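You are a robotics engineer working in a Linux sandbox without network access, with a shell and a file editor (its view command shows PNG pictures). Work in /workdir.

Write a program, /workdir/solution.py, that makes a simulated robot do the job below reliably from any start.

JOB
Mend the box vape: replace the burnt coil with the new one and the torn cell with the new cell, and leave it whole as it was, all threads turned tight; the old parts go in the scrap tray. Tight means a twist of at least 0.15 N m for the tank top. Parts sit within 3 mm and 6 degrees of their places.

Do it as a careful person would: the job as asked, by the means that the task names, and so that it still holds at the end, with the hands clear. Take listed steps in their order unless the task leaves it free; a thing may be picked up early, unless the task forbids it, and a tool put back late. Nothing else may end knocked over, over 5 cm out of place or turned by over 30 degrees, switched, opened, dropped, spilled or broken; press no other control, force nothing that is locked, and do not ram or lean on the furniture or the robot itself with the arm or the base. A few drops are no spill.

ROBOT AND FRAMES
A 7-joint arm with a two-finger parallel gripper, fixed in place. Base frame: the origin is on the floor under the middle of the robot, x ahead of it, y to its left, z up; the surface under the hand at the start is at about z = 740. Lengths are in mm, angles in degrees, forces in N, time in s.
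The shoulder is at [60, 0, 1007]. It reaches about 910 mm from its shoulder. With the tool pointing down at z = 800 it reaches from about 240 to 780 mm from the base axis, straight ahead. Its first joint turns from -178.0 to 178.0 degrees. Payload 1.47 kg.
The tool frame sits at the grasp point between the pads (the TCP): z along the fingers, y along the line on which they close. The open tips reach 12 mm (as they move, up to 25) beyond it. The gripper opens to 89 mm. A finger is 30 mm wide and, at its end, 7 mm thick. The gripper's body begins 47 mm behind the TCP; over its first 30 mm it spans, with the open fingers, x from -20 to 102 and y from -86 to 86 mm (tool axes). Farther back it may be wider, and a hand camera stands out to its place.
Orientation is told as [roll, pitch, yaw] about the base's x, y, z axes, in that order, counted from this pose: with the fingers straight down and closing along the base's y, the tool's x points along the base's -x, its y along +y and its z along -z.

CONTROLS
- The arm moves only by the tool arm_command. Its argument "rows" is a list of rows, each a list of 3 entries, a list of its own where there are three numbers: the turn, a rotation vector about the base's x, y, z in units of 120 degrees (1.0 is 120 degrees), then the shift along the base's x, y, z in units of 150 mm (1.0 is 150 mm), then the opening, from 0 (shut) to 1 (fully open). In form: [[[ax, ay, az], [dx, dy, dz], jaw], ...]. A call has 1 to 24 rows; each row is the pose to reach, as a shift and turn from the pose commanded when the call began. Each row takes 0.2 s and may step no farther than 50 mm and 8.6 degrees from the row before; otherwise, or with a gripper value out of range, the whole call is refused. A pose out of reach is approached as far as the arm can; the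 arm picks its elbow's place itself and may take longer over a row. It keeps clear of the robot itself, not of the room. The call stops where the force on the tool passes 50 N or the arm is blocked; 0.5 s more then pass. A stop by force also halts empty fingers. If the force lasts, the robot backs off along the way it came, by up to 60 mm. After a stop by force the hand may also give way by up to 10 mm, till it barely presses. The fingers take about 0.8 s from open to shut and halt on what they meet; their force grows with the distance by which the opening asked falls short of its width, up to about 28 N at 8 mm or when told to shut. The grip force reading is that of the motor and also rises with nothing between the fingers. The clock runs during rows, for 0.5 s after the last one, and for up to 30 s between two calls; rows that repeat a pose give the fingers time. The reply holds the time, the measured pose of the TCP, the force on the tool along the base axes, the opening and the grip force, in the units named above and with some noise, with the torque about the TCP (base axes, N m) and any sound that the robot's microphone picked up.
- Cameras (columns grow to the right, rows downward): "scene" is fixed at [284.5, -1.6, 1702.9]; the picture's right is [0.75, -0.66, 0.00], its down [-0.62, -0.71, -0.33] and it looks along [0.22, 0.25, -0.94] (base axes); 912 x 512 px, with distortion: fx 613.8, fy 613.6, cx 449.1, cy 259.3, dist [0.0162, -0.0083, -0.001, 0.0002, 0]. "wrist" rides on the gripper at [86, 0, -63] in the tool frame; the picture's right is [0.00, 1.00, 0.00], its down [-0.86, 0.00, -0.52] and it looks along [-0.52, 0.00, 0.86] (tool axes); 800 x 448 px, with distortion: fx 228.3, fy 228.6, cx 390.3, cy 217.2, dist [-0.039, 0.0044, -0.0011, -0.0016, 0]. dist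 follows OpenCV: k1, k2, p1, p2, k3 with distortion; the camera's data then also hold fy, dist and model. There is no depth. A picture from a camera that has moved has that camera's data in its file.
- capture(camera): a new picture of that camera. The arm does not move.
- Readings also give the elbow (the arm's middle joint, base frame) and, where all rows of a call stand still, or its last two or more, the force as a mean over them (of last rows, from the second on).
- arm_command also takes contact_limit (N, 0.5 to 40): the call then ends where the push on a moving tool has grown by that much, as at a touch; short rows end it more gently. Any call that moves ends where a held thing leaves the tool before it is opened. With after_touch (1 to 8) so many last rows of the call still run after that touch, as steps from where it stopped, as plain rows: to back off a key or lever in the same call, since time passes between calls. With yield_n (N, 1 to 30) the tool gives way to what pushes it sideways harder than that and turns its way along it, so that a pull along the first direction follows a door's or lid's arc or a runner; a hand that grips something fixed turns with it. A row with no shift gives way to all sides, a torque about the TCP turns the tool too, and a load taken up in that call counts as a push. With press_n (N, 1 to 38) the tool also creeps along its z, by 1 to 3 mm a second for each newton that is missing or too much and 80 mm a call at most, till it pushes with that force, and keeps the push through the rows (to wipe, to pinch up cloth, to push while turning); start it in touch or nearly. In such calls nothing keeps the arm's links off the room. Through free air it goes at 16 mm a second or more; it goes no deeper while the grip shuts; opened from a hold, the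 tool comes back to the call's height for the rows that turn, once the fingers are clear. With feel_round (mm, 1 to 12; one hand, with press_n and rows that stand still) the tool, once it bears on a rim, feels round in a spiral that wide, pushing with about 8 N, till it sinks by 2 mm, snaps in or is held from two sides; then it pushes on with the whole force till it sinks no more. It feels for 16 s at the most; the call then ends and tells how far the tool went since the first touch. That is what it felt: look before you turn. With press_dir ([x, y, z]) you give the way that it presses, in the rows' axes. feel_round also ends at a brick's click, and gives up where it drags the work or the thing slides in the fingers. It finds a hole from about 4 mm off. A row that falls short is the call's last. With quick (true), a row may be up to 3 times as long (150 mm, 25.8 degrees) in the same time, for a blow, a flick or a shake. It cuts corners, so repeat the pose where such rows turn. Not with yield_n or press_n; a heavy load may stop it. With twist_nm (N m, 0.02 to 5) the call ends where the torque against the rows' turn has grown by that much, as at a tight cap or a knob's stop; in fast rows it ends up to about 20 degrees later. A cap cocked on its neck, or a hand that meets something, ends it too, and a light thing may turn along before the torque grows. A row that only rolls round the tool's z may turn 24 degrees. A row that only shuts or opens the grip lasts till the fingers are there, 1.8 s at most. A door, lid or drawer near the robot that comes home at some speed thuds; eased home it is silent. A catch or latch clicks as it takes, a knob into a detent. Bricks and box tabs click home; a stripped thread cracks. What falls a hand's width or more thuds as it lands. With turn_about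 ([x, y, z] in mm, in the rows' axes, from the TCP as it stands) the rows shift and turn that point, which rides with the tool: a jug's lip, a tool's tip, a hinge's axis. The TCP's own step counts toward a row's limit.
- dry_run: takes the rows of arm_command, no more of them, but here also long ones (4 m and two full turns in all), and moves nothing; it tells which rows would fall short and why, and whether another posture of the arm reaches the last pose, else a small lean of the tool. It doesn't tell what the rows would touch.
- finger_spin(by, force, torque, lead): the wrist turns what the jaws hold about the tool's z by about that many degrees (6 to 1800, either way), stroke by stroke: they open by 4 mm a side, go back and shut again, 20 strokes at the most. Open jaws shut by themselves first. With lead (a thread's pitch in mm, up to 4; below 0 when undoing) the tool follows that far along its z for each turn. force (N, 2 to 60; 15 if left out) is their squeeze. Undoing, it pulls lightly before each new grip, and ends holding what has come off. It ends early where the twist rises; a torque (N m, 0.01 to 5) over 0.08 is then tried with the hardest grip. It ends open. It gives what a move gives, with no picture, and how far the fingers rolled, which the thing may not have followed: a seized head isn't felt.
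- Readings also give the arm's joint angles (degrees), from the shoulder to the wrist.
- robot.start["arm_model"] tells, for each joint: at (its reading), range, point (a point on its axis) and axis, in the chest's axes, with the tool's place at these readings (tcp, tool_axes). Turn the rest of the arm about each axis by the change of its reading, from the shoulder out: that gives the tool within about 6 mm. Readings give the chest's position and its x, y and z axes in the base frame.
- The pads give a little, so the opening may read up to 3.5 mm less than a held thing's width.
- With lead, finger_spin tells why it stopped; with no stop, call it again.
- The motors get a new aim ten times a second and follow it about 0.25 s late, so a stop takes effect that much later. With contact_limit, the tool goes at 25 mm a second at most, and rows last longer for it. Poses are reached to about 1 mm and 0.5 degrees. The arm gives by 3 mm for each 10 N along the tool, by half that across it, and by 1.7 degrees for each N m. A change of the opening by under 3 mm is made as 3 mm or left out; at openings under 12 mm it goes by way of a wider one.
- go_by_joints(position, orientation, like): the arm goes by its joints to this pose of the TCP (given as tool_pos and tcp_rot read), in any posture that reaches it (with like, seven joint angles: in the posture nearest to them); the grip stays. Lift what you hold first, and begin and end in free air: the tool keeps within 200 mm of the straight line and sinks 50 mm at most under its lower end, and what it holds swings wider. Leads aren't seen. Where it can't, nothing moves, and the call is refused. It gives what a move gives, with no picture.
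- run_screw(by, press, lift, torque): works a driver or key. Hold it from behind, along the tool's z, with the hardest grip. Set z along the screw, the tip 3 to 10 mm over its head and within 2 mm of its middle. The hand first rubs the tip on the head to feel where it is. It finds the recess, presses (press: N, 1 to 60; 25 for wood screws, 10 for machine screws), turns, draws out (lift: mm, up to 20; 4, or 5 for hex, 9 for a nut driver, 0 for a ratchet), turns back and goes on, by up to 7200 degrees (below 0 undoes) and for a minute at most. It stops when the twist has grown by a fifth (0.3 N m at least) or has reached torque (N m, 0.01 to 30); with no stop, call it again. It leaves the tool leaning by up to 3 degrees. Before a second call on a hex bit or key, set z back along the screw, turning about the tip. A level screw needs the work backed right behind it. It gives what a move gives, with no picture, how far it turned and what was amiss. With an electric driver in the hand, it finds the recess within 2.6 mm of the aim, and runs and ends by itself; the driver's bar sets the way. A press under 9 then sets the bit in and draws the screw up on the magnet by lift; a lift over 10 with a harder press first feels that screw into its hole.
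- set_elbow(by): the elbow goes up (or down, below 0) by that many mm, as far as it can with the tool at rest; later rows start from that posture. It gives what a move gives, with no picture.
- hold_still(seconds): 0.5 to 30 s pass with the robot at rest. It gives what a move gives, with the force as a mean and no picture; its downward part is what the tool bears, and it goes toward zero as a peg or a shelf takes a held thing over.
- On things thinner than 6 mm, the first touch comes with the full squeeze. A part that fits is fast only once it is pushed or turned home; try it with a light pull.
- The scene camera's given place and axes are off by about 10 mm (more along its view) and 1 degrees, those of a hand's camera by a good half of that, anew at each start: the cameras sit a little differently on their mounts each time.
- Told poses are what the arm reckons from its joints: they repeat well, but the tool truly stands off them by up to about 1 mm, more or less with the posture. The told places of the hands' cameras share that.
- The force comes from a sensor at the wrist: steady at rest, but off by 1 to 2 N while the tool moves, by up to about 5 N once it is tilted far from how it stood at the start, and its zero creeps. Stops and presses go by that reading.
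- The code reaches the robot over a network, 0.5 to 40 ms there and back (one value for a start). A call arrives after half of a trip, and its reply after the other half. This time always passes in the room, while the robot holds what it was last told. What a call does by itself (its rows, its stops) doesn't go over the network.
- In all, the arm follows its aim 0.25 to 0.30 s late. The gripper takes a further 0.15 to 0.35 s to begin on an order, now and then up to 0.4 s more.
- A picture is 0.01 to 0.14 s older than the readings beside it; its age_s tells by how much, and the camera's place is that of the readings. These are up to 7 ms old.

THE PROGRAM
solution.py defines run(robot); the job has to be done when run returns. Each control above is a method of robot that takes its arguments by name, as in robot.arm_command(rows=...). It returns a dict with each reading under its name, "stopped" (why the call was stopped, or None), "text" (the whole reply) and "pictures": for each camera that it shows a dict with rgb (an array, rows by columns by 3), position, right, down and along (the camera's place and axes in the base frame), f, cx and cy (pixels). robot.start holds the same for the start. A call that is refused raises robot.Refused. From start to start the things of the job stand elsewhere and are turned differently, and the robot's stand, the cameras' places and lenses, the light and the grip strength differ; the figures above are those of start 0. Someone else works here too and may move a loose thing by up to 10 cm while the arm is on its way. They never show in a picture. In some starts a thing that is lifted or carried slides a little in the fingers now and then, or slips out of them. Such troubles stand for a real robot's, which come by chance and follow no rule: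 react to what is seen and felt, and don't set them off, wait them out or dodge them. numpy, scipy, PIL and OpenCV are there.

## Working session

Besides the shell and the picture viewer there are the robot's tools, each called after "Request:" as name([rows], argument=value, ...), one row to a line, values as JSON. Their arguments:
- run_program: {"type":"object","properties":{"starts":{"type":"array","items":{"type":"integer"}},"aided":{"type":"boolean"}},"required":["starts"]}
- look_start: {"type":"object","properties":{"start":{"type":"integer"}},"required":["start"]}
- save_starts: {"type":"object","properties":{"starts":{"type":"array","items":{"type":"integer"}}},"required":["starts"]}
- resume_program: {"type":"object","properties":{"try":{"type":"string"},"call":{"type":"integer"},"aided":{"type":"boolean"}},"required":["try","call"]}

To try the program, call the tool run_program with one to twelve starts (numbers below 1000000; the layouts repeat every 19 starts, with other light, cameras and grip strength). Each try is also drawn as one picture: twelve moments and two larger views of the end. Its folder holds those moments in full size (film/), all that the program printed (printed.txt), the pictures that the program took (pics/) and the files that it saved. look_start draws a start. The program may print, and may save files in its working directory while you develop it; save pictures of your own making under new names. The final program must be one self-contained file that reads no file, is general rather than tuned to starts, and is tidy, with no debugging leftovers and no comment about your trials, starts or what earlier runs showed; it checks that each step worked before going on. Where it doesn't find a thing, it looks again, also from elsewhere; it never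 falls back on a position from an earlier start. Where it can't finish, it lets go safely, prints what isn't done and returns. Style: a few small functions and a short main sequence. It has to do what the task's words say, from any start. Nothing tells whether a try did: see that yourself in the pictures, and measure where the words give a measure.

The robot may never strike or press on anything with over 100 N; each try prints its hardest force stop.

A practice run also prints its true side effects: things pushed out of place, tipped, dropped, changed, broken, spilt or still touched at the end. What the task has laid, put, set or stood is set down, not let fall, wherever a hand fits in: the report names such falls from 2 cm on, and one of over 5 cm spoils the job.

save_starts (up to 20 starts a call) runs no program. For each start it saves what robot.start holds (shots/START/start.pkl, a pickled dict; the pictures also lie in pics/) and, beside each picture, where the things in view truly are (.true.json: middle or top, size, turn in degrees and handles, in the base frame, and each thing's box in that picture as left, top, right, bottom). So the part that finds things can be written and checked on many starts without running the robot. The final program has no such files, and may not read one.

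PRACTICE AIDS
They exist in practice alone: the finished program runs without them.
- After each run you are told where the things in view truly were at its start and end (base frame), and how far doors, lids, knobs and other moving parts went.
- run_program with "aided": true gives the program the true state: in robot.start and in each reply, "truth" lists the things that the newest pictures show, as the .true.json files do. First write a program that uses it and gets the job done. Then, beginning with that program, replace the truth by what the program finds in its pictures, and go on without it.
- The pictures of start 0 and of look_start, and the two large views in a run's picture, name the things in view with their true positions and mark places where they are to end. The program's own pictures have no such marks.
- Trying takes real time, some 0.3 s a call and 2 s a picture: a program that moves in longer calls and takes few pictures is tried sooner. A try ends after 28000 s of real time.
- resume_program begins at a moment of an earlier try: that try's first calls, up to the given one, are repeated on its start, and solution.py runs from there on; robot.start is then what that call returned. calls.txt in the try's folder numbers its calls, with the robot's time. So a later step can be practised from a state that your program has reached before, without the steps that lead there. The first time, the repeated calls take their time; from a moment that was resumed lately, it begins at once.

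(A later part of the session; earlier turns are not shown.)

```bash
cd /workdir; ls; ls dev; cat dev/sk1.py
```

```text
dev
pics
runs
shots
solution.py
start0
tab.py
e1.py
e10.py
e11.py
e12.py
e13.py
e14.py
e15.py
e16.py
e17.py
e18.py
e19.py
e2.py
e20.py
e21.py
e3.py
e4.py
e5.py
e6.py
e7.py
e8.py
e9.py
mont.py
sk1.py
spy.py
starts.py
xlib.py
from collections import namedtuple
import cv2
import numpy as np
from scipy.spatial.transform import Rotation as Rot

TABLE = 740.0
UP = np.array([0.0, 0.0, 1.0])
Part = namedtuple("Part", "name height dia hold seat rim")
TOP = Part("tank top", 54, 30, 53, 835.5, 0)
GLASS = Part("tank glass", 30, 30, 34, 830, 3)
CAP = Part("cell cap", 21, 28, 29, 821, 14)
OLD_COIL = Part("burnt coil", 24, 13, 35.5, 825, 8)
NEW_COIL = OLD_COIL._replace(name="new coil")
OLD_CELL = Part("torn cell", 65, 18, 76.5, 771, 49)
NEW_CELL = OLD_CELL._replace(name="new cell")
class Trouble(Exception): pass
def heading(a): return np.array([np.cos(np.radians(a)), np.sin(np.radians(a))])
def bearing(v): return np.degrees(np.arctan2(v[1], v[0]))
def wrap(a): return (a + 180) % 360 - 180
def pose(yaw, tilt=0.0):
    """tilt > 0 raises the camera"""
    return Rot.from_euler("yz", [tilt, yaw], degrees=True).as_matrix() @ np.diag([-1.0, 1, -1])

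class Arm:
    def __init__(self, robot):
        self.robot, self.state = robot, robot.start
        self.opening = 88.8
    def do(self, name, **args):
        self.state = getattr(self.robot, name)(**args)
        return self.state["stopped"]
    pos = property(lambda self: np.array(self.state["tool_pos"], float))
    rot = property(lambda self: Rot.from_euler("xyz", self.state["tcp_rot"], degrees=True).as_matrix() @ np.diag([-1.0, 1, -1]))
    yaw = property(lambda self: bearing(self.rot[:, 1]) - 90)
    force = property(lambda self: np.array(self.state["ft_force"], float))
    moment = property(lambda self: np.array(self.state["moment"], float))
    width = property(lambda self: self.state["grip_width"])
    wrist = property(lambda self: self.state["joint angles"][6])
    def heard(self, s): return any(l.startswith("heard") and s in l for l in self.state["text"].split("\n"))
    def shift(self, by=(0, 0, 0), turn=(0, 0, 0), mm=40, deg=8, rest=0, **args):
        by, turn = np.array(by, float), np.array(turn, float)
        n = max(1, int(np.ceil(max(np.linalg.norm(by) / mm, np.linalg.norm(turn) / deg))))
        for first in range(0, n, 22):
            steps = list(range(1, min(22, n - first) + 1))
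            steps += steps[-1:] * (rest if first + 22 >= n else 0)
            if self.do("arm_command", rows=[[list(turn * i / n / 120), list(by * i / n / 150), self.opening / 88.8] for i in steps], **args):
                break
        return self.state["stopped"]
    def move(self, pos, rot=None, **args):
        rot = pose(self.yaw) if rot is None else rot
        return self.shift(np.array(pos) - self.pos, Rot.from_matrix(rot @ self.rot.T).as_rotvec(degrees=True), **args)
    def settle(self, pos, rot=None):
        for _ in range(3):
            self.move(pos, rot, rest=1)
            if np.abs(self.pos - pos).max() < 0.35: break
    def grip(self, mm):
        self.opening = mm
        self.shift(rest=1)
    def travel(self, xy, z, yaw):
        if self.pos[2] < z - 1: self.move([*self.pos[:2], z], self.rot)
        wrist = self.wrist + wrap(bearing(xy) - bearing(self.pos))
        turn = wrist - wrap(wrist - (yaw - self.yaw))
        if abs(turn) > 25:
            self.shift(turn=UP * np.clip(turn, self.wrist - 170, self.wrist + 170), deg=23)
        self.move([*xy, self.pos[2] if self.pos[2] < z else z], pose(yaw))
    def touch(self, z, mm=1.5, limit=2.5):
        return self.shift([0, 0, z - self.pos[2]], mm=mm, contact_limit=limit)

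def hand_boxes(opening):
    w = opening / 2
    return np.array([[-15, 15, w + 7, 13, 25], [-15, 15, w + 15, -15, 13], [-20, 20, w + 45, -47, -15],
                     [-20, 102, 65, -77, -47], [-45, 105, 65, -300, -77]], float)
def clearance(points, pos, rot, opening):
    p = (points - pos) @ rot
    b = hand_boxes(opening)[:, None, :]
    d = np.stack([np.maximum(b[..., 0] - p[:, 0], p[:, 0] - b[..., 1]), np.abs(p[:, 1]) - b[..., 2], np.maximum(b[..., 3] - p[:, 2], p[:, 2] - b[..., 4])], -1)
    return (np.linalg.norm(np.maximum(d, 0), axis=-1) + np.minimum(d.max(-1), 0)).min()

class Eye:
    def __init__(s, arm): s.arm = arm; s.spy = arm.robot
    def look(s, tag, cam='wrist'): s.spy.tag = tag; return s.spy.capture(camera=cam)
    def obstacles(s, but=None):
        P = []
        for n, t in s.spy.T.items():
            if n == but or n in ('scrap',) or 'centre' not in t: continue
            if but == 'tank top' and n == 'drip tip': continue
            c = np.array(t['centre']); sz = np.array(t['size']); a = heading(t['yaw']); b = heading(t['yaw'] + 90)
            if t.get('tilt', 0) > 45: sz = np.array([max(sz), max(sz), min(sz)])
            boxes = [(sz, c[2] + sz[2] / 2)]
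            if n == 'box vape': boxes += [(np.array([92, 50]), 773), (np.array([140, 24]), 750)]
            if n == 'spares holder':
                boxes = [(sz, 745)]
                for k, r, top in ((22, 14, 767), (-28, 11, 753)):
                    P += [[*(c[:2] + k * a + r * heading(q)), top] for q in range(0, 360, 20)]
            for sz, top in boxes:
                for i in np.linspace(-.5, .5, int(sz[0] / 5) + 2):
                    for j in np.linspace(-.5, .5, int(sz[1] / 5) + 2):
                        z = 740 + 265 * (j + .5) if 'leaflet' in n else top
                        P.append([*(c[:2] + i * sz[0] * a + j * sz[1] * b), z])
        P = np.array(P)
        return np.concatenate([P, P * [1, 1, .5] + [0, 0, 370]])
    def where(s, name):
        t = s.spy.T[name]; return np.array(t['centre'][:2], float), t

def best_yaw(eye, part, xy, z):
    P = eye.obstacles(part.name); P = P[np.linalg.norm(P[:, :2] - xy, axis=1) < 200]
    az = bearing(xy)
    opts = [(min(clearance(P, [*xy, z], pose(az + d), part.dia + 14), 15) if len(P) else 15) - abs(wrap(az + d - eye.arm.yaw)) / 100 for d in range(30, 331, 10)]
    k = int(np.argmax(opts)); print('yaw', wrap(az + 30 + 10 * k).round(), 'clear', round(opts[k], 1))
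    return az + 30 + 10 * k
def carry_z(part): return max(930, 895 + part.hold)
def held(arm, part): return abs(arm.width - part.dia) < 2.5

def pick(arm, eye, part):
    print('pick', part.name)
    arm.opening = part.dia + 14
    for attempt in range(4):
        xy, t = eye.where(part.name)
        if t['tilt'] > 30: raise Trouble('lying ' + part.name)
        foot = t['foot_top_z'][0]
        yaw = best_yaw(eye, part, xy, foot + part.hold)
        arm.travel(xy, 930, yaw); eye.look('far_' + part.name.replace(' ', '_'))
        if np.linalg.norm(eye.where(part.name)[0] - xy) > 3: continue
        arm.settle([*xy, foot + part.height + 35], pose(yaw)); eye.look('hover_' + part.name.replace(' ', '_'))
        if np.linalg.norm(eye.where(part.name)[0] - xy) > 3: continue
        arm.settle([*xy, foot + part.hold], pose(yaw)); eye.look('around_' + part.name.replace(' ', '_'))
        arm.grip(0)
        if held(arm, part): return
        arm.grip(part.dia + 14)
    raise Trouble('no grip')
def put(arm, eye, part, xy, floor, yaw=None):
    print('put', part.name, xy)
    yaw = best_yaw(eye, part, xy, floor + part.hold) if yaw is None else yaw
    arm.travel(xy, carry_z(part), yaw); eye.look('carry_' + part.name.replace(' ', '_'))
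    arm.move([*xy, floor + part.hold + 10], pose(yaw))
    if not held(arm, part): raise Trouble('lost ' + part.name)
    arm.touch(floor + part.hold - 6); print('  touch', arm.pos[2] - floor - part.hold)
    arm.grip(part.dia + 14)
    arm.move([*xy, floor + part.height + 35], pose(yaw)); eye.look('left_' + part.name.replace(' ', '_'))
def free_spot(eye, centre):
    P = eye.obstacles()[:, :2]
    G = np.array([[x, y] for x in range(-250, 251, 10) for y in range(-250, 251, 10)]) + centre
    from scipy.spatial import cKDTree
    d = cKDTree(P).query(G)[0]; r = np.linalg.norm(G, axis=1)
    return G[np.argmin(np.linalg.norm(G - centre, axis=1) + 1000 * (d < 55) + 1000 * (r < 400) + 0.3 * r)]
def take(arm, eye, part, xy, yaw, z=None):
    print('take', part.name)
    arm.opening = part.dia + 14
    arm.travel(xy, 930, yaw); arm.settle([*xy, max(part.seat + part.height + 35,0)], pose(yaw)); eye.look('on_' + part.name.replace(' ', '_'))
    arm.settle([*xy, z or part.seat + part.hold], pose(yaw)); arm.grip(0)
    if not held(arm, part): raise Trouble('no grip')
def seat(arm, eye, part, xy, yaw):
    print('seat', part.name)
    arm.travel(xy, carry_z(part), yaw); eye.look('carry_' + part.name.replace(' ', '_'))
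    home = part.seat + part.hold
    entry = {TOP.name: 862, GLASS.name: 851}.get(part.name, part.seat + part.rim + 6) + part.hold
    for k, (r, a) in enumerate([(0, 0)] + [(1.5, 60 * i) for i in range(6)] + [(3, 30 * i) for i in range(12)]):
        arm.settle([*(xy + r * heading(a)), entry], pose(yaw))
        if not held(arm, part): raise Trouble('lost ' + part.name)
        if k == 0: eye.look('entry_' + part.name.replace(' ', '_'))
        arm.touch(home - 6, mm=2.5); print('  probe', r, a, round(arm.pos[2] - home, 1))
        if arm.pos[2] < home + 1.5 or (part.rim != 3 and arm.pos[2] < home + 6): return
        arm.shift([0, 0, 3])
    raise Trouble('not seated')
def regrip(arm, xy, wrist):
    z = arm.pos[2]
    arm.grip(42); arm.shift(turn=UP * (arm.wrist - wrist), deg=23); arm.settle([*xy, z]); arm.grip(0)
def unscrew(arm, eye, xy):
    take(arm, eye, TOP, xy, bearing(xy) + 30, 886)
    turned = 0
    while turned < 1800:
        stroke = min(arm.wrist + 155, max(1110 - turned, 90))
        if stroke < 60: regrip(arm, xy, 150); continue
        arm.shift(UP * stroke * 0.75 / 360, UP * stroke, deg=23); turned += stroke
        print('  undo', turned, arm.pos, arm.force, arm.moment, arm.wrist)
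        if turned >= 1100:
            z = arm.pos[2]; arm.shift(UP * 4, mm=2, rest=1); print('  lift', arm.force)
            if arm.force[2] > -1.5: return
            arm.move([*xy, z])
    raise Trouble('top stays')
def screw(arm, eye, xy):
    seat(arm, eye, TOP, xy, bearing(xy) - 30)
    turned = 0
    arm.shift(-UP * 1.5)
    while turned < 1600:
        room = 155 - arm.wrist
        if room < 60: regrip(arm, xy, -150); arm.shift(-UP); continue
        if turned < 1020:
            stroke = min(room, 1020.5 - turned); arm.shift(-UP * stroke * 0.75 / 360, -UP * stroke, deg=23, twist_nm=0.2)
        else:
            stroke = min(room - 30, 100); arm.shift(-UP * stroke * 0.75 / 360, -UP * stroke, deg=4, twist_nm=0.12)
        turned += stroke; print('  turn', turned, arm.pos, arm.force, arm.moment, arm.wrist)
        if arm.state['stopped']: break
    for k in range(15):
        arm.shift(turn=-UP * 2); print('  tight', arm.moment[2])
        if arm.moment[2] > 0.28: break
    arm.grip(44)
def pop(arm, eye, xy, yaw):
    take(arm, eye, CAP, xy, yaw, 849)
    side = np.array([*heading(yaw - 90), 0]); axis = np.cross(UP, side)
    f0, m0 = arm.force, arm.moment
    arm.shift(UP * 1.5)
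    for k in range(30):
        f = (f0 - arm.force) @ side; m = (m0 - arm.moment) @ axis + 0.015 * f
        if f > 7 and m > 0.1: break
        arm.shift(side * np.clip((8 - f) * 0.15, -1, 1), axis * np.clip((0.3 - m) * 1.5, -0.7, 0.7), turn_about=[0, 0, -90])
    for k in range(15):
        f = arm.force; arm.shift(-arm.rot[:, 2])
        if arm.heard('pop'): break
    else: raise Trouble('no pop')
    print('  pop', k, f)
    arm.move([*xy, 859], pose(yaw), mm=2, deg=1); arm.move([*xy, 880], pose(yaw), mm=6)
def press(arm, eye, xy, yaw):
    arm.grip(42); arm.move([*xy, 878], pose(yaw)); eye.look('cap_loose'); arm.grip(0); arm.settle([*xy, 871], pose(yaw)); arm.touch(862)
    for k in range(25):
        arm.shift(-UP * 1.5)
        if arm.heard('snap') or arm.force[2] > 36: break
    print('  press', arm.force, arm.pos)
    arm.shift(UP * 1.5 * (k + 5), mm=3); arm.move([*xy, 930], pose(yaw))

def job(arm, eye):
    eye.look('scene', 'scene')
    top = eye.where('tank top')[0]; vyaw = arm.robot.T['tank top']['yaw']; u = heading(vyaw); centre = top + 18 * u; cap = top + 36 * u
    az = bearing(centre)
    arm.do('go_by_joints', position=[*(centre * 0.9), 1050], orientation=[0, 0, wrap(az + 50)], like=[az, 10, 0, 100, 0, 70, 130])
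    print(arm.state['joint angles'])
    for d in (50, 137, 223, 310):
        arm.travel(centre, 930, az + d); arm.shift(rest=1); eye.look('survey')
    yaw = vyaw + 180
    unscrew(arm, eye, top); put(arm, eye, TOP, free_spot(eye, centre), TABLE)
    take(arm, eye, GLASS, top, yaw); arm.shift(UP * 25, mm=8); put(arm, eye, GLASS, free_spot(eye, centre), TABLE)
    tray = lambda k: eye.where('scrap tray')[0] + k * 22 * heading(arm.robot.T['scrap tray']['yaw'])
    take(arm, eye, OLD_COIL, top, yaw); arm.shift(UP * 12, mm=4); put(arm, eye, OLD_COIL, tray(1), TABLE + 4)
    pick(arm, eye, NEW_COIL); seat(arm, eye, NEW_COIL, top, yaw); arm.grip(27); arm.shift(UP * 25); eye.look('seated_coil')
    pick(arm, eye, GLASS); seat(arm, eye, GLASS, top, yaw); arm.grip(44); arm.shift(UP * 35); eye.look('seated_glass')
    pick(arm, eye, TOP); screw(arm, eye, top)
    pop(arm, eye, cap, yaw); put(arm, eye, CAP, free_spot(eye, centre), TABLE)
    take(arm, eye, OLD_CELL, cap, yaw); arm.shift(UP * 55, mm=10); put(arm, eye, OLD_CELL, tray(-1), TABLE + 4)
    pick(arm, eye, NEW_CELL); seat(arm, eye, NEW_CELL, cap, yaw); arm.grip(32); arm.shift(UP * 25); eye.look('seated_cell')
    cell = eye.where('new cell')[0]
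    pick(arm, eye, CAP); seat(arm, eye, CAP, cell, yaw); press(arm, eye, cap, yaw)
    arm.grip(88.8); eye.look('end')
def run(robot):
    arm = Arm(robot); eye = Eye(arm)
    try: job(arm, eye)
    except Trouble as e:
        print('TROUBLE', e); arm.shift(rest=5); eye.look('trouble'); eye.look('trouble_scene', 'scene')
```

```bash
cd /workdir; cat dev/spy.py; cat dev/mont.py; ls runs | tail -20; nproc; free -g
```

```text
# ---------------------------------------------------------------- development wrapper
import pickle as _pickle
_WATCH=('tank top','drip tip','tank glass','cell cap','burnt coil','torn cell','new coil','new cell','spares holder','scrap tray','box vape')
class Spy:
    def __init__(s,robot):
        s._r=robot; s.start=robot.start; s.Refused=robot.Refused; s.n=0; s.calls=0; s.T={}; s.last=robot.start; s.tag='x'; s.inhand=None
        s.note(robot.start,'start')
    def note(s,r,name):
        if 'tool_pos' in r: s.last=r
        tr=r.get('truth') or []
        l=s.last
        if 'tool_pos' not in l: return
        p=np.array(l['tool_pos']); R=Rot.from_euler('xyz',l['tcp_rot'],degrees=True).as_matrix()@np.diag([-1.,1,-1])
        for line in (r.get('text') or '').split('\n'):
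            if line.startswith('heard'): print(f'   #{s.calls} t={l["time"]}',line)
        if r.get('stopped') and 'as much as was asked' not in r['stopped']: print(f'   #{s.calls} t={l["time"]} STOP',r['stopped'][:110],l['tool_pos'],l['ft_force'])
        for t in tr:
            n=t['name']; c=np.array(t.get('centre',t.get('top')),float)
            old=s.T.get(n); s.T[n]=t
            if n not in _WATCH or old is None: continue
            loc=R.T@(c-p)
            held=l['grip_force']>10 and l['grip_width']>3 and abs(loc[1])<6 and np.hypot(loc[0],loc[2]-25)<45 and n not in('box vape','drip tip')
            if held:
                if s.inhand is None or s.inhand[0]!=n or np.abs(loc-s.inhand[1]).max()>1.6:
                    print(f'   #{s.calls} t={l["time"]} in hand' if s.inhand is None or s.inhand[0]!=n else f'   #{s.calls} t={l["time"]} SLID',n,loc.round(1),'tilt',t.get('tilt'),'w',l['grip_width'],'tcp',p)
                    s.inhand=(n,loc)
            else:
                was=s.inhand is not None and s.inhand[0]==n
                if was: s.inhand=None
                if n!='drip tip' and (was or np.abs(c-np.array(old.get('centre',old.get('top')))).max()>4):
                    print(f'   #{s.calls} t={l["time"]}','free' if was else 'MOVED',n,old.get('centre'),'->',c,'tilt',t.get('tilt'),'w',l['grip_width'],'tcp',p)
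    def __getattr__(s,name):
        f=getattr(s._r,name)
        def g(**k):
            r=f(**k); s.calls+=1
            s.note(r,name)
            if name=='capture':
                pic=dict(r['pictures'][k['camera']]); pic['png']=cv2.imencode('.png',pic.pop('rgb'))[1]
                _pickle.dump(dict(pic=pic,pos=s.last['tool_pos'],rot=s.last['tcp_rot'],w=s.last['grip_width'],truth=dict(s.T),seen=[t['name'] for t in r.get('truth') or []],call=s.calls),open(f'v{s.n:03d}_{s.tag}.pkl','wb')); s.n+=1
            return r
        return g
_run=run
def run(robot):
    if 'tool_pos' not in robot.start: robot.start=robot.hold_still(seconds=0.5)
    _run(Spy(robot))
import sys,cv2,numpy as np
# usage: mont.py out cols scale x0,y0,x1,y1|full rot files...
out,cols,sc,box,ro=sys.argv[1],int(sys.argv[2]),float(sys.argv[3]),sys.argv[4],int(sys.argv[5])
ims=[]
for f in sys.argv[6:]:
    im=cv2.imread(f)
    if box!='full':
        x0,y0,x1,y1=map(int,box.split(',')); im=im[y0:y1,x0:x1]
    if ro: im=im[::-1,::-1]
    im=cv2.resize(im,None,fx=sc,fy=sc,interpolation=cv2.INTER_CUBIC if sc>=1 else cv2.INTER_AREA)
    cv2.putText(im,'/'.join(f.split('/')[-2:])[-30:-4],(4,14),0,0.45,(0,0,255),1)
    ims.append(im)
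h=max(i.shape[0] for i in ims); w=max(i.shape[1] for i in ims)
ims=[cv2.copyMakeBorder(i,0,h-i.shape[0],0,w-i.shape[1],0) for i in ims]
while len(ims)%cols: ims.append(np.zeros_like(ims[0]))
cv2.imwrite(out,np.vstack([np.hstack(ims[i:i+cols]) for i in range(0,len(ims),cols)]))
013_start0
014_start0
015_start0
016_start0
017_start0
018_start0
019_start0
020_start0
021_start0
022_start0
023_start0
024_start1
024_start12
024_start2
024_start4
024_start5
024_start8
025_start19
025_start20
025_start27
2
               total        used        free      shared  buff/cache   available
Mem:               3           0           3           0           0           3
Swap:              0           0           0
```

```bash
cd /workdir; ls runs/025_start19 runs/025_start19/pics | head -150; cat runs/025_start19/printed.txt | grep -v 'in hand' | head -120
```

```text
runs/025_start19:
calls.txt
film
film.png
pics
printed.txt
solution.py
v000_scene.pkl
v001_survey.pkl
v002_survey.pkl
v003_survey.pkl
v004_survey.pkl
v005_on_tank_top.pkl
v006_carry_tank_top.pkl
v007_left_tank_top.pkl
v008_on_tank_glass.pkl
v009_carry_tank_glass.pkl
v010_left_tank_glass.pkl
v011_on_burnt_coil.pkl
v012_carry_burnt_coil.pkl
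v013_left_burnt_coil.pkl
v014_far_new_coil.pkl
v015_hover_new_coil.pkl
v016_around_new_coil.pkl
v017_carry_new_coil.pkl
v018_entry_new_coil.pkl
v019_seated_coil.pkl
v020_far_tank_glass.pkl
v021_hover_tank_glass.pkl
v022_around_tank_glass.pkl
v023_carry_tank_glass.pkl
v024_entry_tank_glass.pkl
v025_seated_glass.pkl
v026_far_tank_top.pkl
v027_hover_tank_top.pkl
v028_around_tank_top.pkl
v029_carry_tank_top.pkl
v030_entry_tank_top.pkl
v031_on_cell_cap.pkl
v032_carry_cell_cap.pkl
v033_left_cell_cap.pkl
v034_on_torn_cell.pkl
v035_carry_torn_cell.pkl
v036_left_torn_cell.pkl
v037_far_new_cell.pkl
v038_hover_new_cell.pkl
v039_around_new_cell.pkl
v040_carry_new_cell.pkl
v041_entry_new_cell.pkl
v042_seated_cell.pkl
v043_far_cell_cap.pkl
v044_hover_cell_cap.pkl
v045_around_cell_cap.pkl
v046_carry_cell_cap.pkl
v047_entry_cell_cap.pkl
v048_cap_loose.pkl
v049_end.pkl

runs/025_start19/pics:
000_scene.json
000_scene.png
000_wrist.json
000_wrist.png
001_scene.json
001_scene.png
005_wrist.json
005_wrist.png
010_wrist.json
010_wrist.png
014_wrist.json
014_wrist.png
019_wrist.json
019_wrist.png
026_wrist.json
026_wrist.png
065_wrist.json
065_wrist.png
071_wrist.json
071_wrist.png
080_wrist.json
080_wrist.png
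089_wrist.json
089_wrist.png
095_wrist.json
095_wrist.png
100_wrist.json
100_wrist.png
107_wrist.json
107_wrist.png
113_wrist.json
113_wrist.png
118_wrist.json
118_wrist.png
122_wrist.json
122_wrist.png
127_wrist.json
127_wrist.png
133_wrist.json
133_wrist.png
137_wrist.json
137_wrist.png
142_wrist.json
142_wrist.png
145_wrist.json
145_wrist.png
150_wrist.json
150_wrist.png
153_wrist.json
153_wrist.png
157_wrist.json
157_wrist.png
159_wrist.json
159_wrist.png
164_wrist.json
164_wrist.png
168_wrist.json
168_wrist.png
173_wrist.json
173_wrist.png
177_wrist.json
177_wrist.png
182_wrist.json
182_wrist.png
186_wrist.json
186_wrist.png
231_wrist.json
231_wrist.png
257_wrist.json
257_wrist.png
262_wrist.json
262_wrist.png
270_wrist.json
270_wrist.png
278_wrist.json
278_wrist.png
284_wrist.json
284_wrist.png
287_wrist.json
287_wrist.png
291_wrist.json
291_wrist.png
295_wrist.json
295_wrist.png
300_wrist.json
300_wrist.png
304_wrist.json
304_wrist.png
309_wrist.json
309_wrist.png
314_wrist.json
[9.7, 0.2, 9.5, 102.9, -0.1, 77.1, 132.2]
take tank top
  undo 308.8 [569.2 192.9 887. ] [ 0.3 -0.1  0.2] [-0.05  0.03  0.02] -138.6
   #29 t=30.1 free tank top [570.0, 193.0, 854.0] -> [570. 193. 854.] tilt 0 w 42.1 tcp [569.2 193.  887. ]
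  undo 597.5 [570.  192.9 886.9] [-0.4  0.1  0. ] [-0.04  0.   -0.01] -138.2
   #36 t=42.1 free tank top [570.0, 193.0, 854.0] -> [570. 193. 854.] tilt 0 w 42.4 tcp [569.9 193.1 886.9]
  undo 885.4 [569.9 192.5 887.4] [-0.3 -0.1  0.1] [-0.08  0.08 -0.02] -137.8
   #43 t=54.2 free tank top [570.0, 192.0, 855.0] -> [570. 192. 855.] tilt 0 w 42.1 tcp [569.9 192.6 887.4]
  undo 1110.0 [570.1 192.9 887.9] [ 0.5 -0.2  0.5] [0.05 0.08 0.  ] -80.0
  lift [ 0.2  0.2 -0.3]
put tank top [490. 165.]
yaw -11.0 clear 13.8
  touch -0.10000000000002274
   #57 t=74.7 free tank top [490.0, 167.0, 760.0] -> [489. 166. 760.] tilt 0 w 44.0 tcp [489.9 166.3 792.8]
take tank glass
put tank glass [470.  95.]
yaw 91.0 clear 15.0
  touch -0.39999999999997726
   #77 t=97.3 free tank glass [471.0, 96.0, 755.0] -> [471.  96. 755.] tilt 0 w 44.3 tcp [470.5  95.4 773.6]
take burnt coil
put burnt coil [560. -37.]
yaw 86.0 clear -5.5
  touch -0.10000000000002274
   #92 t=114.0 free scrap tray [560.0, -15.0, 750.0] -> [560. -15. 750.] tilt 0 w 26.7 tcp [559.8 -37.2 779.4]
pick new coil
yaw 1.0 clear 14.2
seat new coil
  probe 0 0 -0.8
   #117 t=142.5 free cell cap [570.0, 157.0, 831.0] -> [570. 157. 831.] tilt 0 w 26.7 tcp [570.4 193.4 859.7]
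pick tank glass
yaw 92.0 clear 15.0
seat tank glass
  probe 0 0 0.1
   #137 t=162.2 free cell cap [570.0, 157.0, 831.0] -> [570. 157. 831.] tilt 0 w 44.0 tcp [570.1 192.6 864.1]
pick tank top
yaw -11.0 clear 13.6
seat tank top
  probe 0 0 -0.8
  turn 276.7 [569.5 192.4 887.2] [-0.5  0.5  2.9] [-0.06 -0.04  0.02] 134.6
   #163 t=190.6 free tank top [570.0, 193.0, 855.0] -> [570. 193. 855.] tilt 0 w 42.1 tcp [569.7 192.6 885.5]
  turn 560.3 [570.5 194.2 886.5] [-0.8  2.7  2.8] [0.1  0.14 0.02] 134.2
   #171 t=203.8 free tank top [570.0, 193.0, 854.0] -> [570. 192. 854.] tilt 0 w 42.4 tcp [570.5 192.6 885.4]
  turn 844.1999999999999 [569.8 193.3 886.7] [-0.4 -0.6  3.1] [ 0.01 -0.03  0.02] 134.5
   #179 t=217.0 free tank top [570.0, 193.0, 853.0] -> [570. 193. 853.] tilt 0 w 42.1 tcp [569.9 193.7 885.3]
  turn 1020.5 [569.8 193.1 886.1] [ 0.  -0.1  3.3] [-0.01 -0.09  0.02] 32.1
   #186 t=230.6 STOP stopped in row 14: the torque grew by the amount asked; the commanded pose is now the measured one [569.9, 192.6, 886.1] [0.1, 0.8, 0.9]
  turn 1113.4 [569.9 192.6 886.1] [0.1 0.8 0.9] [-0.02 -0.04 -0.02] 80.0
  tight 0.16
  tight 0.19
  tight 0.23
  tight 0.26
  tight 0.31
   #192 t=236.1 free tank top [570.0, 193.0, 853.0] -> [570. 192. 853.] tilt 0 w 44.3 tcp [570.3 192.4 886.1]
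take cell cap
   #217 t=258.0 heard: pop
  pop 4 [-7.2  0.1 -4.6]
put cell cap [490. 165.]
yaw -11.0 clear 8.1
  touch -0.10000000000002274
   #226 t=273.5 free cell cap [492.0, 165.0, 751.0] -> [492. 165. 750.] tilt 0 w 41.6 tcp [490.3 164.4 767.7]
take torn cell
put torn cell [560.   7.]
yaw 91.0 clear 15.0
  touch 0.0
   #246 t=297.0 free torn cell [560.0, 6.0, 777.0] -> [559.   6. 776.] tilt 0 w 31.6 tcp [560.1   6.9 820.5]
pick new cell
yaw 90.0 clear 15.0
seat new cell
  probe 0 0 0.3
   #270 t=324.6 free new cell [571.0, 157.0, 804.0] -> [571. 157. 803.] tilt 0 w 31.6 tcp [570.4 156.6 847.8]
pick cell cap
yaw -11.0 clear 5.9
seat cell cap
  probe 0 0 13.3
  probe 1.5 0 14.3
  probe 1.5 60 12.9
  probe 1.5 120 13.6
  probe 1.5 180 0.6
   #309 t=367.8 free cell cap [570.0, 156.0, 832.0] -> [570. 156. 832.] tilt 0 w 41.6 tcp [570.  156.4 850.6]
   #324 t=381.1 heard: snap
  press [-4.  -2.6 19.7] [571.3 157.7 865.4]
```

View /workdir/start0/pics/000_scene.png

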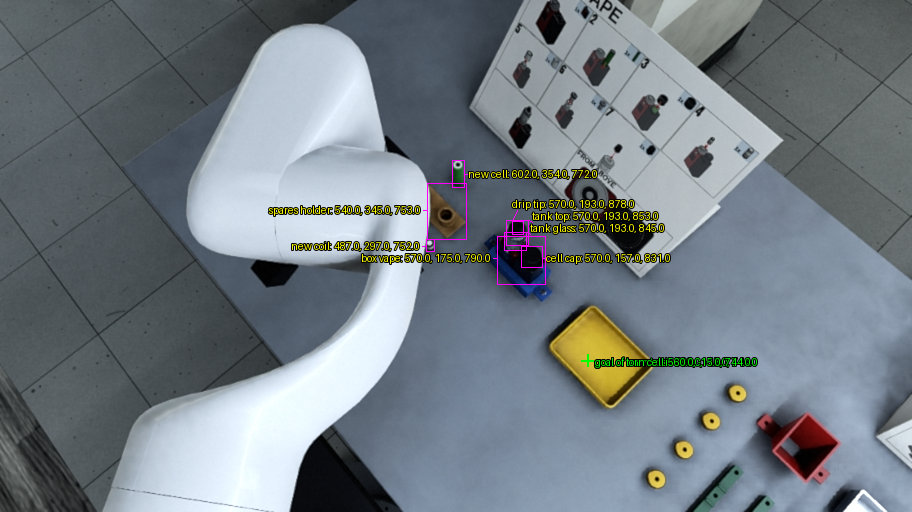

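```bash
cd /workdir; cat > dev/pk.py <<'EOF'
import pickle,glob,cv2,numpy as np
def load(f):
    d=pickle.load(open(f,'rb')); d['pic']['rgb']=cv2.imdecode(d['pic']['png'],1); return d
def mont(ims,cols,out,sc=1):
    ims=[cv2.resize(i,None,fx=sc,fy=sc,interpolation=cv2.INTER_CUBIC if sc>=1 else cv2.INTER_AREA) if sc!=1 else i for i in ims]
    h=max(i.shape[0] for i in ims); w=max(i.shape[1] for i in ims)
    ims=[cv2.copyMakeBorder(i,0,h-i.shape[0],0,w-i.shape[1],0) for i in ims]
    while len(ims)%cols: ims.append(np.zeros_like(ims[0]))
    cv2.imwrite(out,np.vstack([np.hstack(ims[i:i+cols]) for i in range(0,len(ims),cols)])[...,::-1])
def lab(im,t):
    im=np.ascontiguousarray(im); cv2.putText(im,t,(4,14),0,0.45,(255,0,0),1); return im
EOF
cd dev; python -c "
from pk import *
fs=sorted(glob.glob('../runs/025_start19/v00[1-4]*.pkl'))
mont([lab(load(f)['pic']['rgb'][::-1,::-1],f[-20:]) for f in fs],2,'/tmp/a.png')
"
```

```text
(no output)
```

View /tmp/a.png

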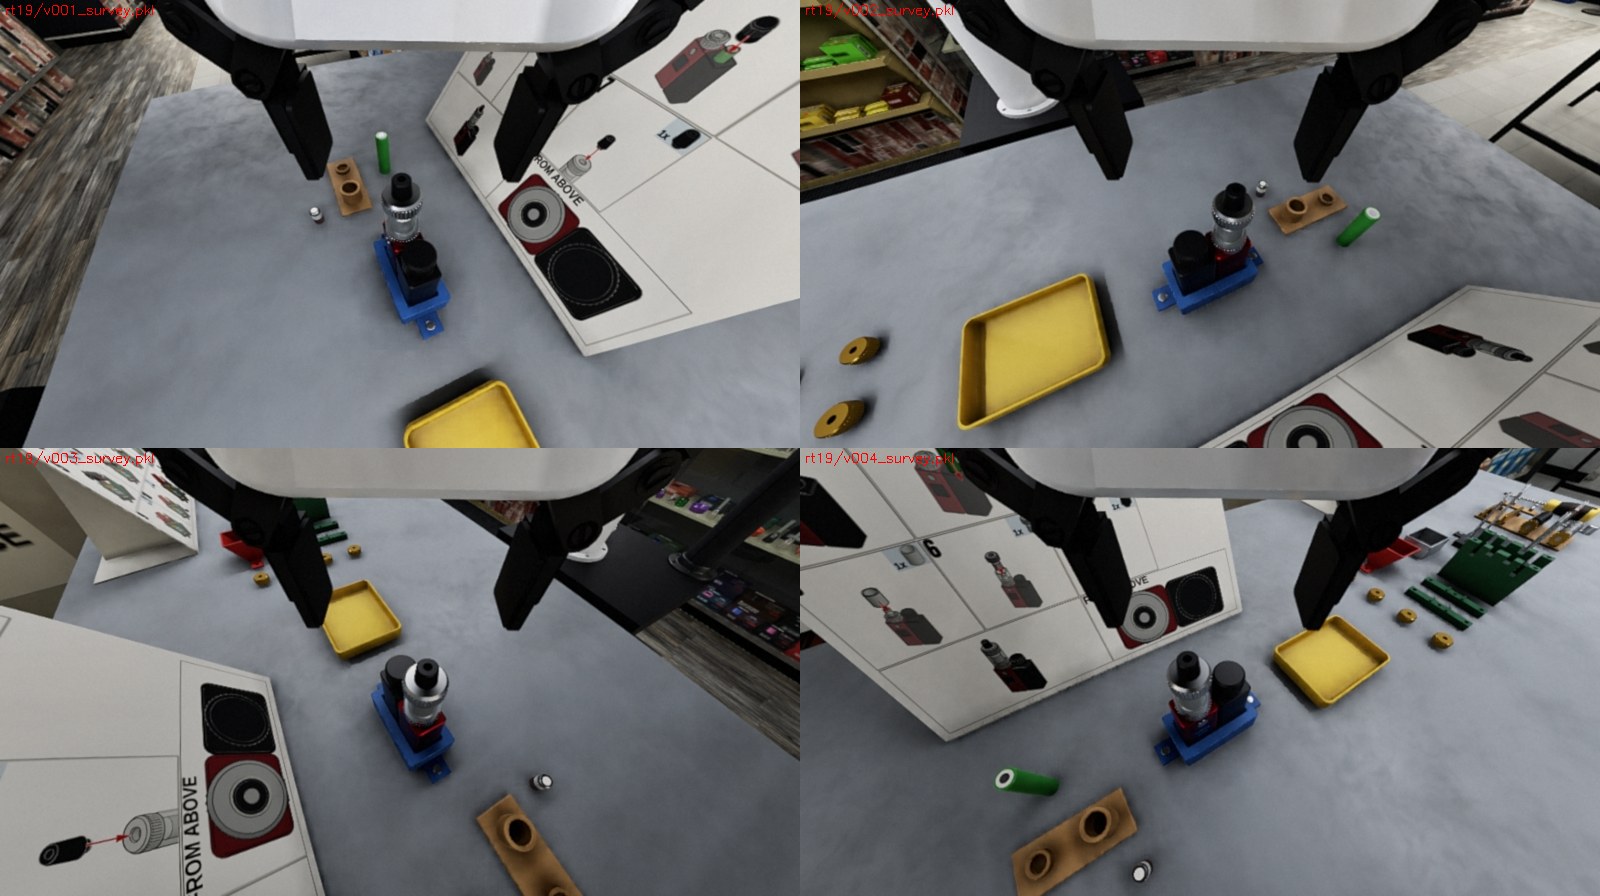

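```bash
cd /workdir/dev; python -c "
from pk import *
fs=[f for f in sorted(glob.glob('../runs/025_start19/v*.pkl')) if any(k in f for k in('far_','hover_','around_'))]
mont([lab(load(f)['pic']['rgb'][::-1,::-1][60:360,250:570],f.split('/')[-1]) for f in fs],6,'/tmp/a.png')
fs=[f for f in sorted(glob.glob('../runs/025_start19/v*.pkl')) if any(k in f for k in('on_','carry_','entry_','seated','cap_loose','end'))]
mont([lab(load(f)['pic']['rgb'][::-1,::-1][60:360,280:540],f.split('/')[-1]) for f in fs],7,'/tmp/b.png')
"
```

```text
(no output)
```

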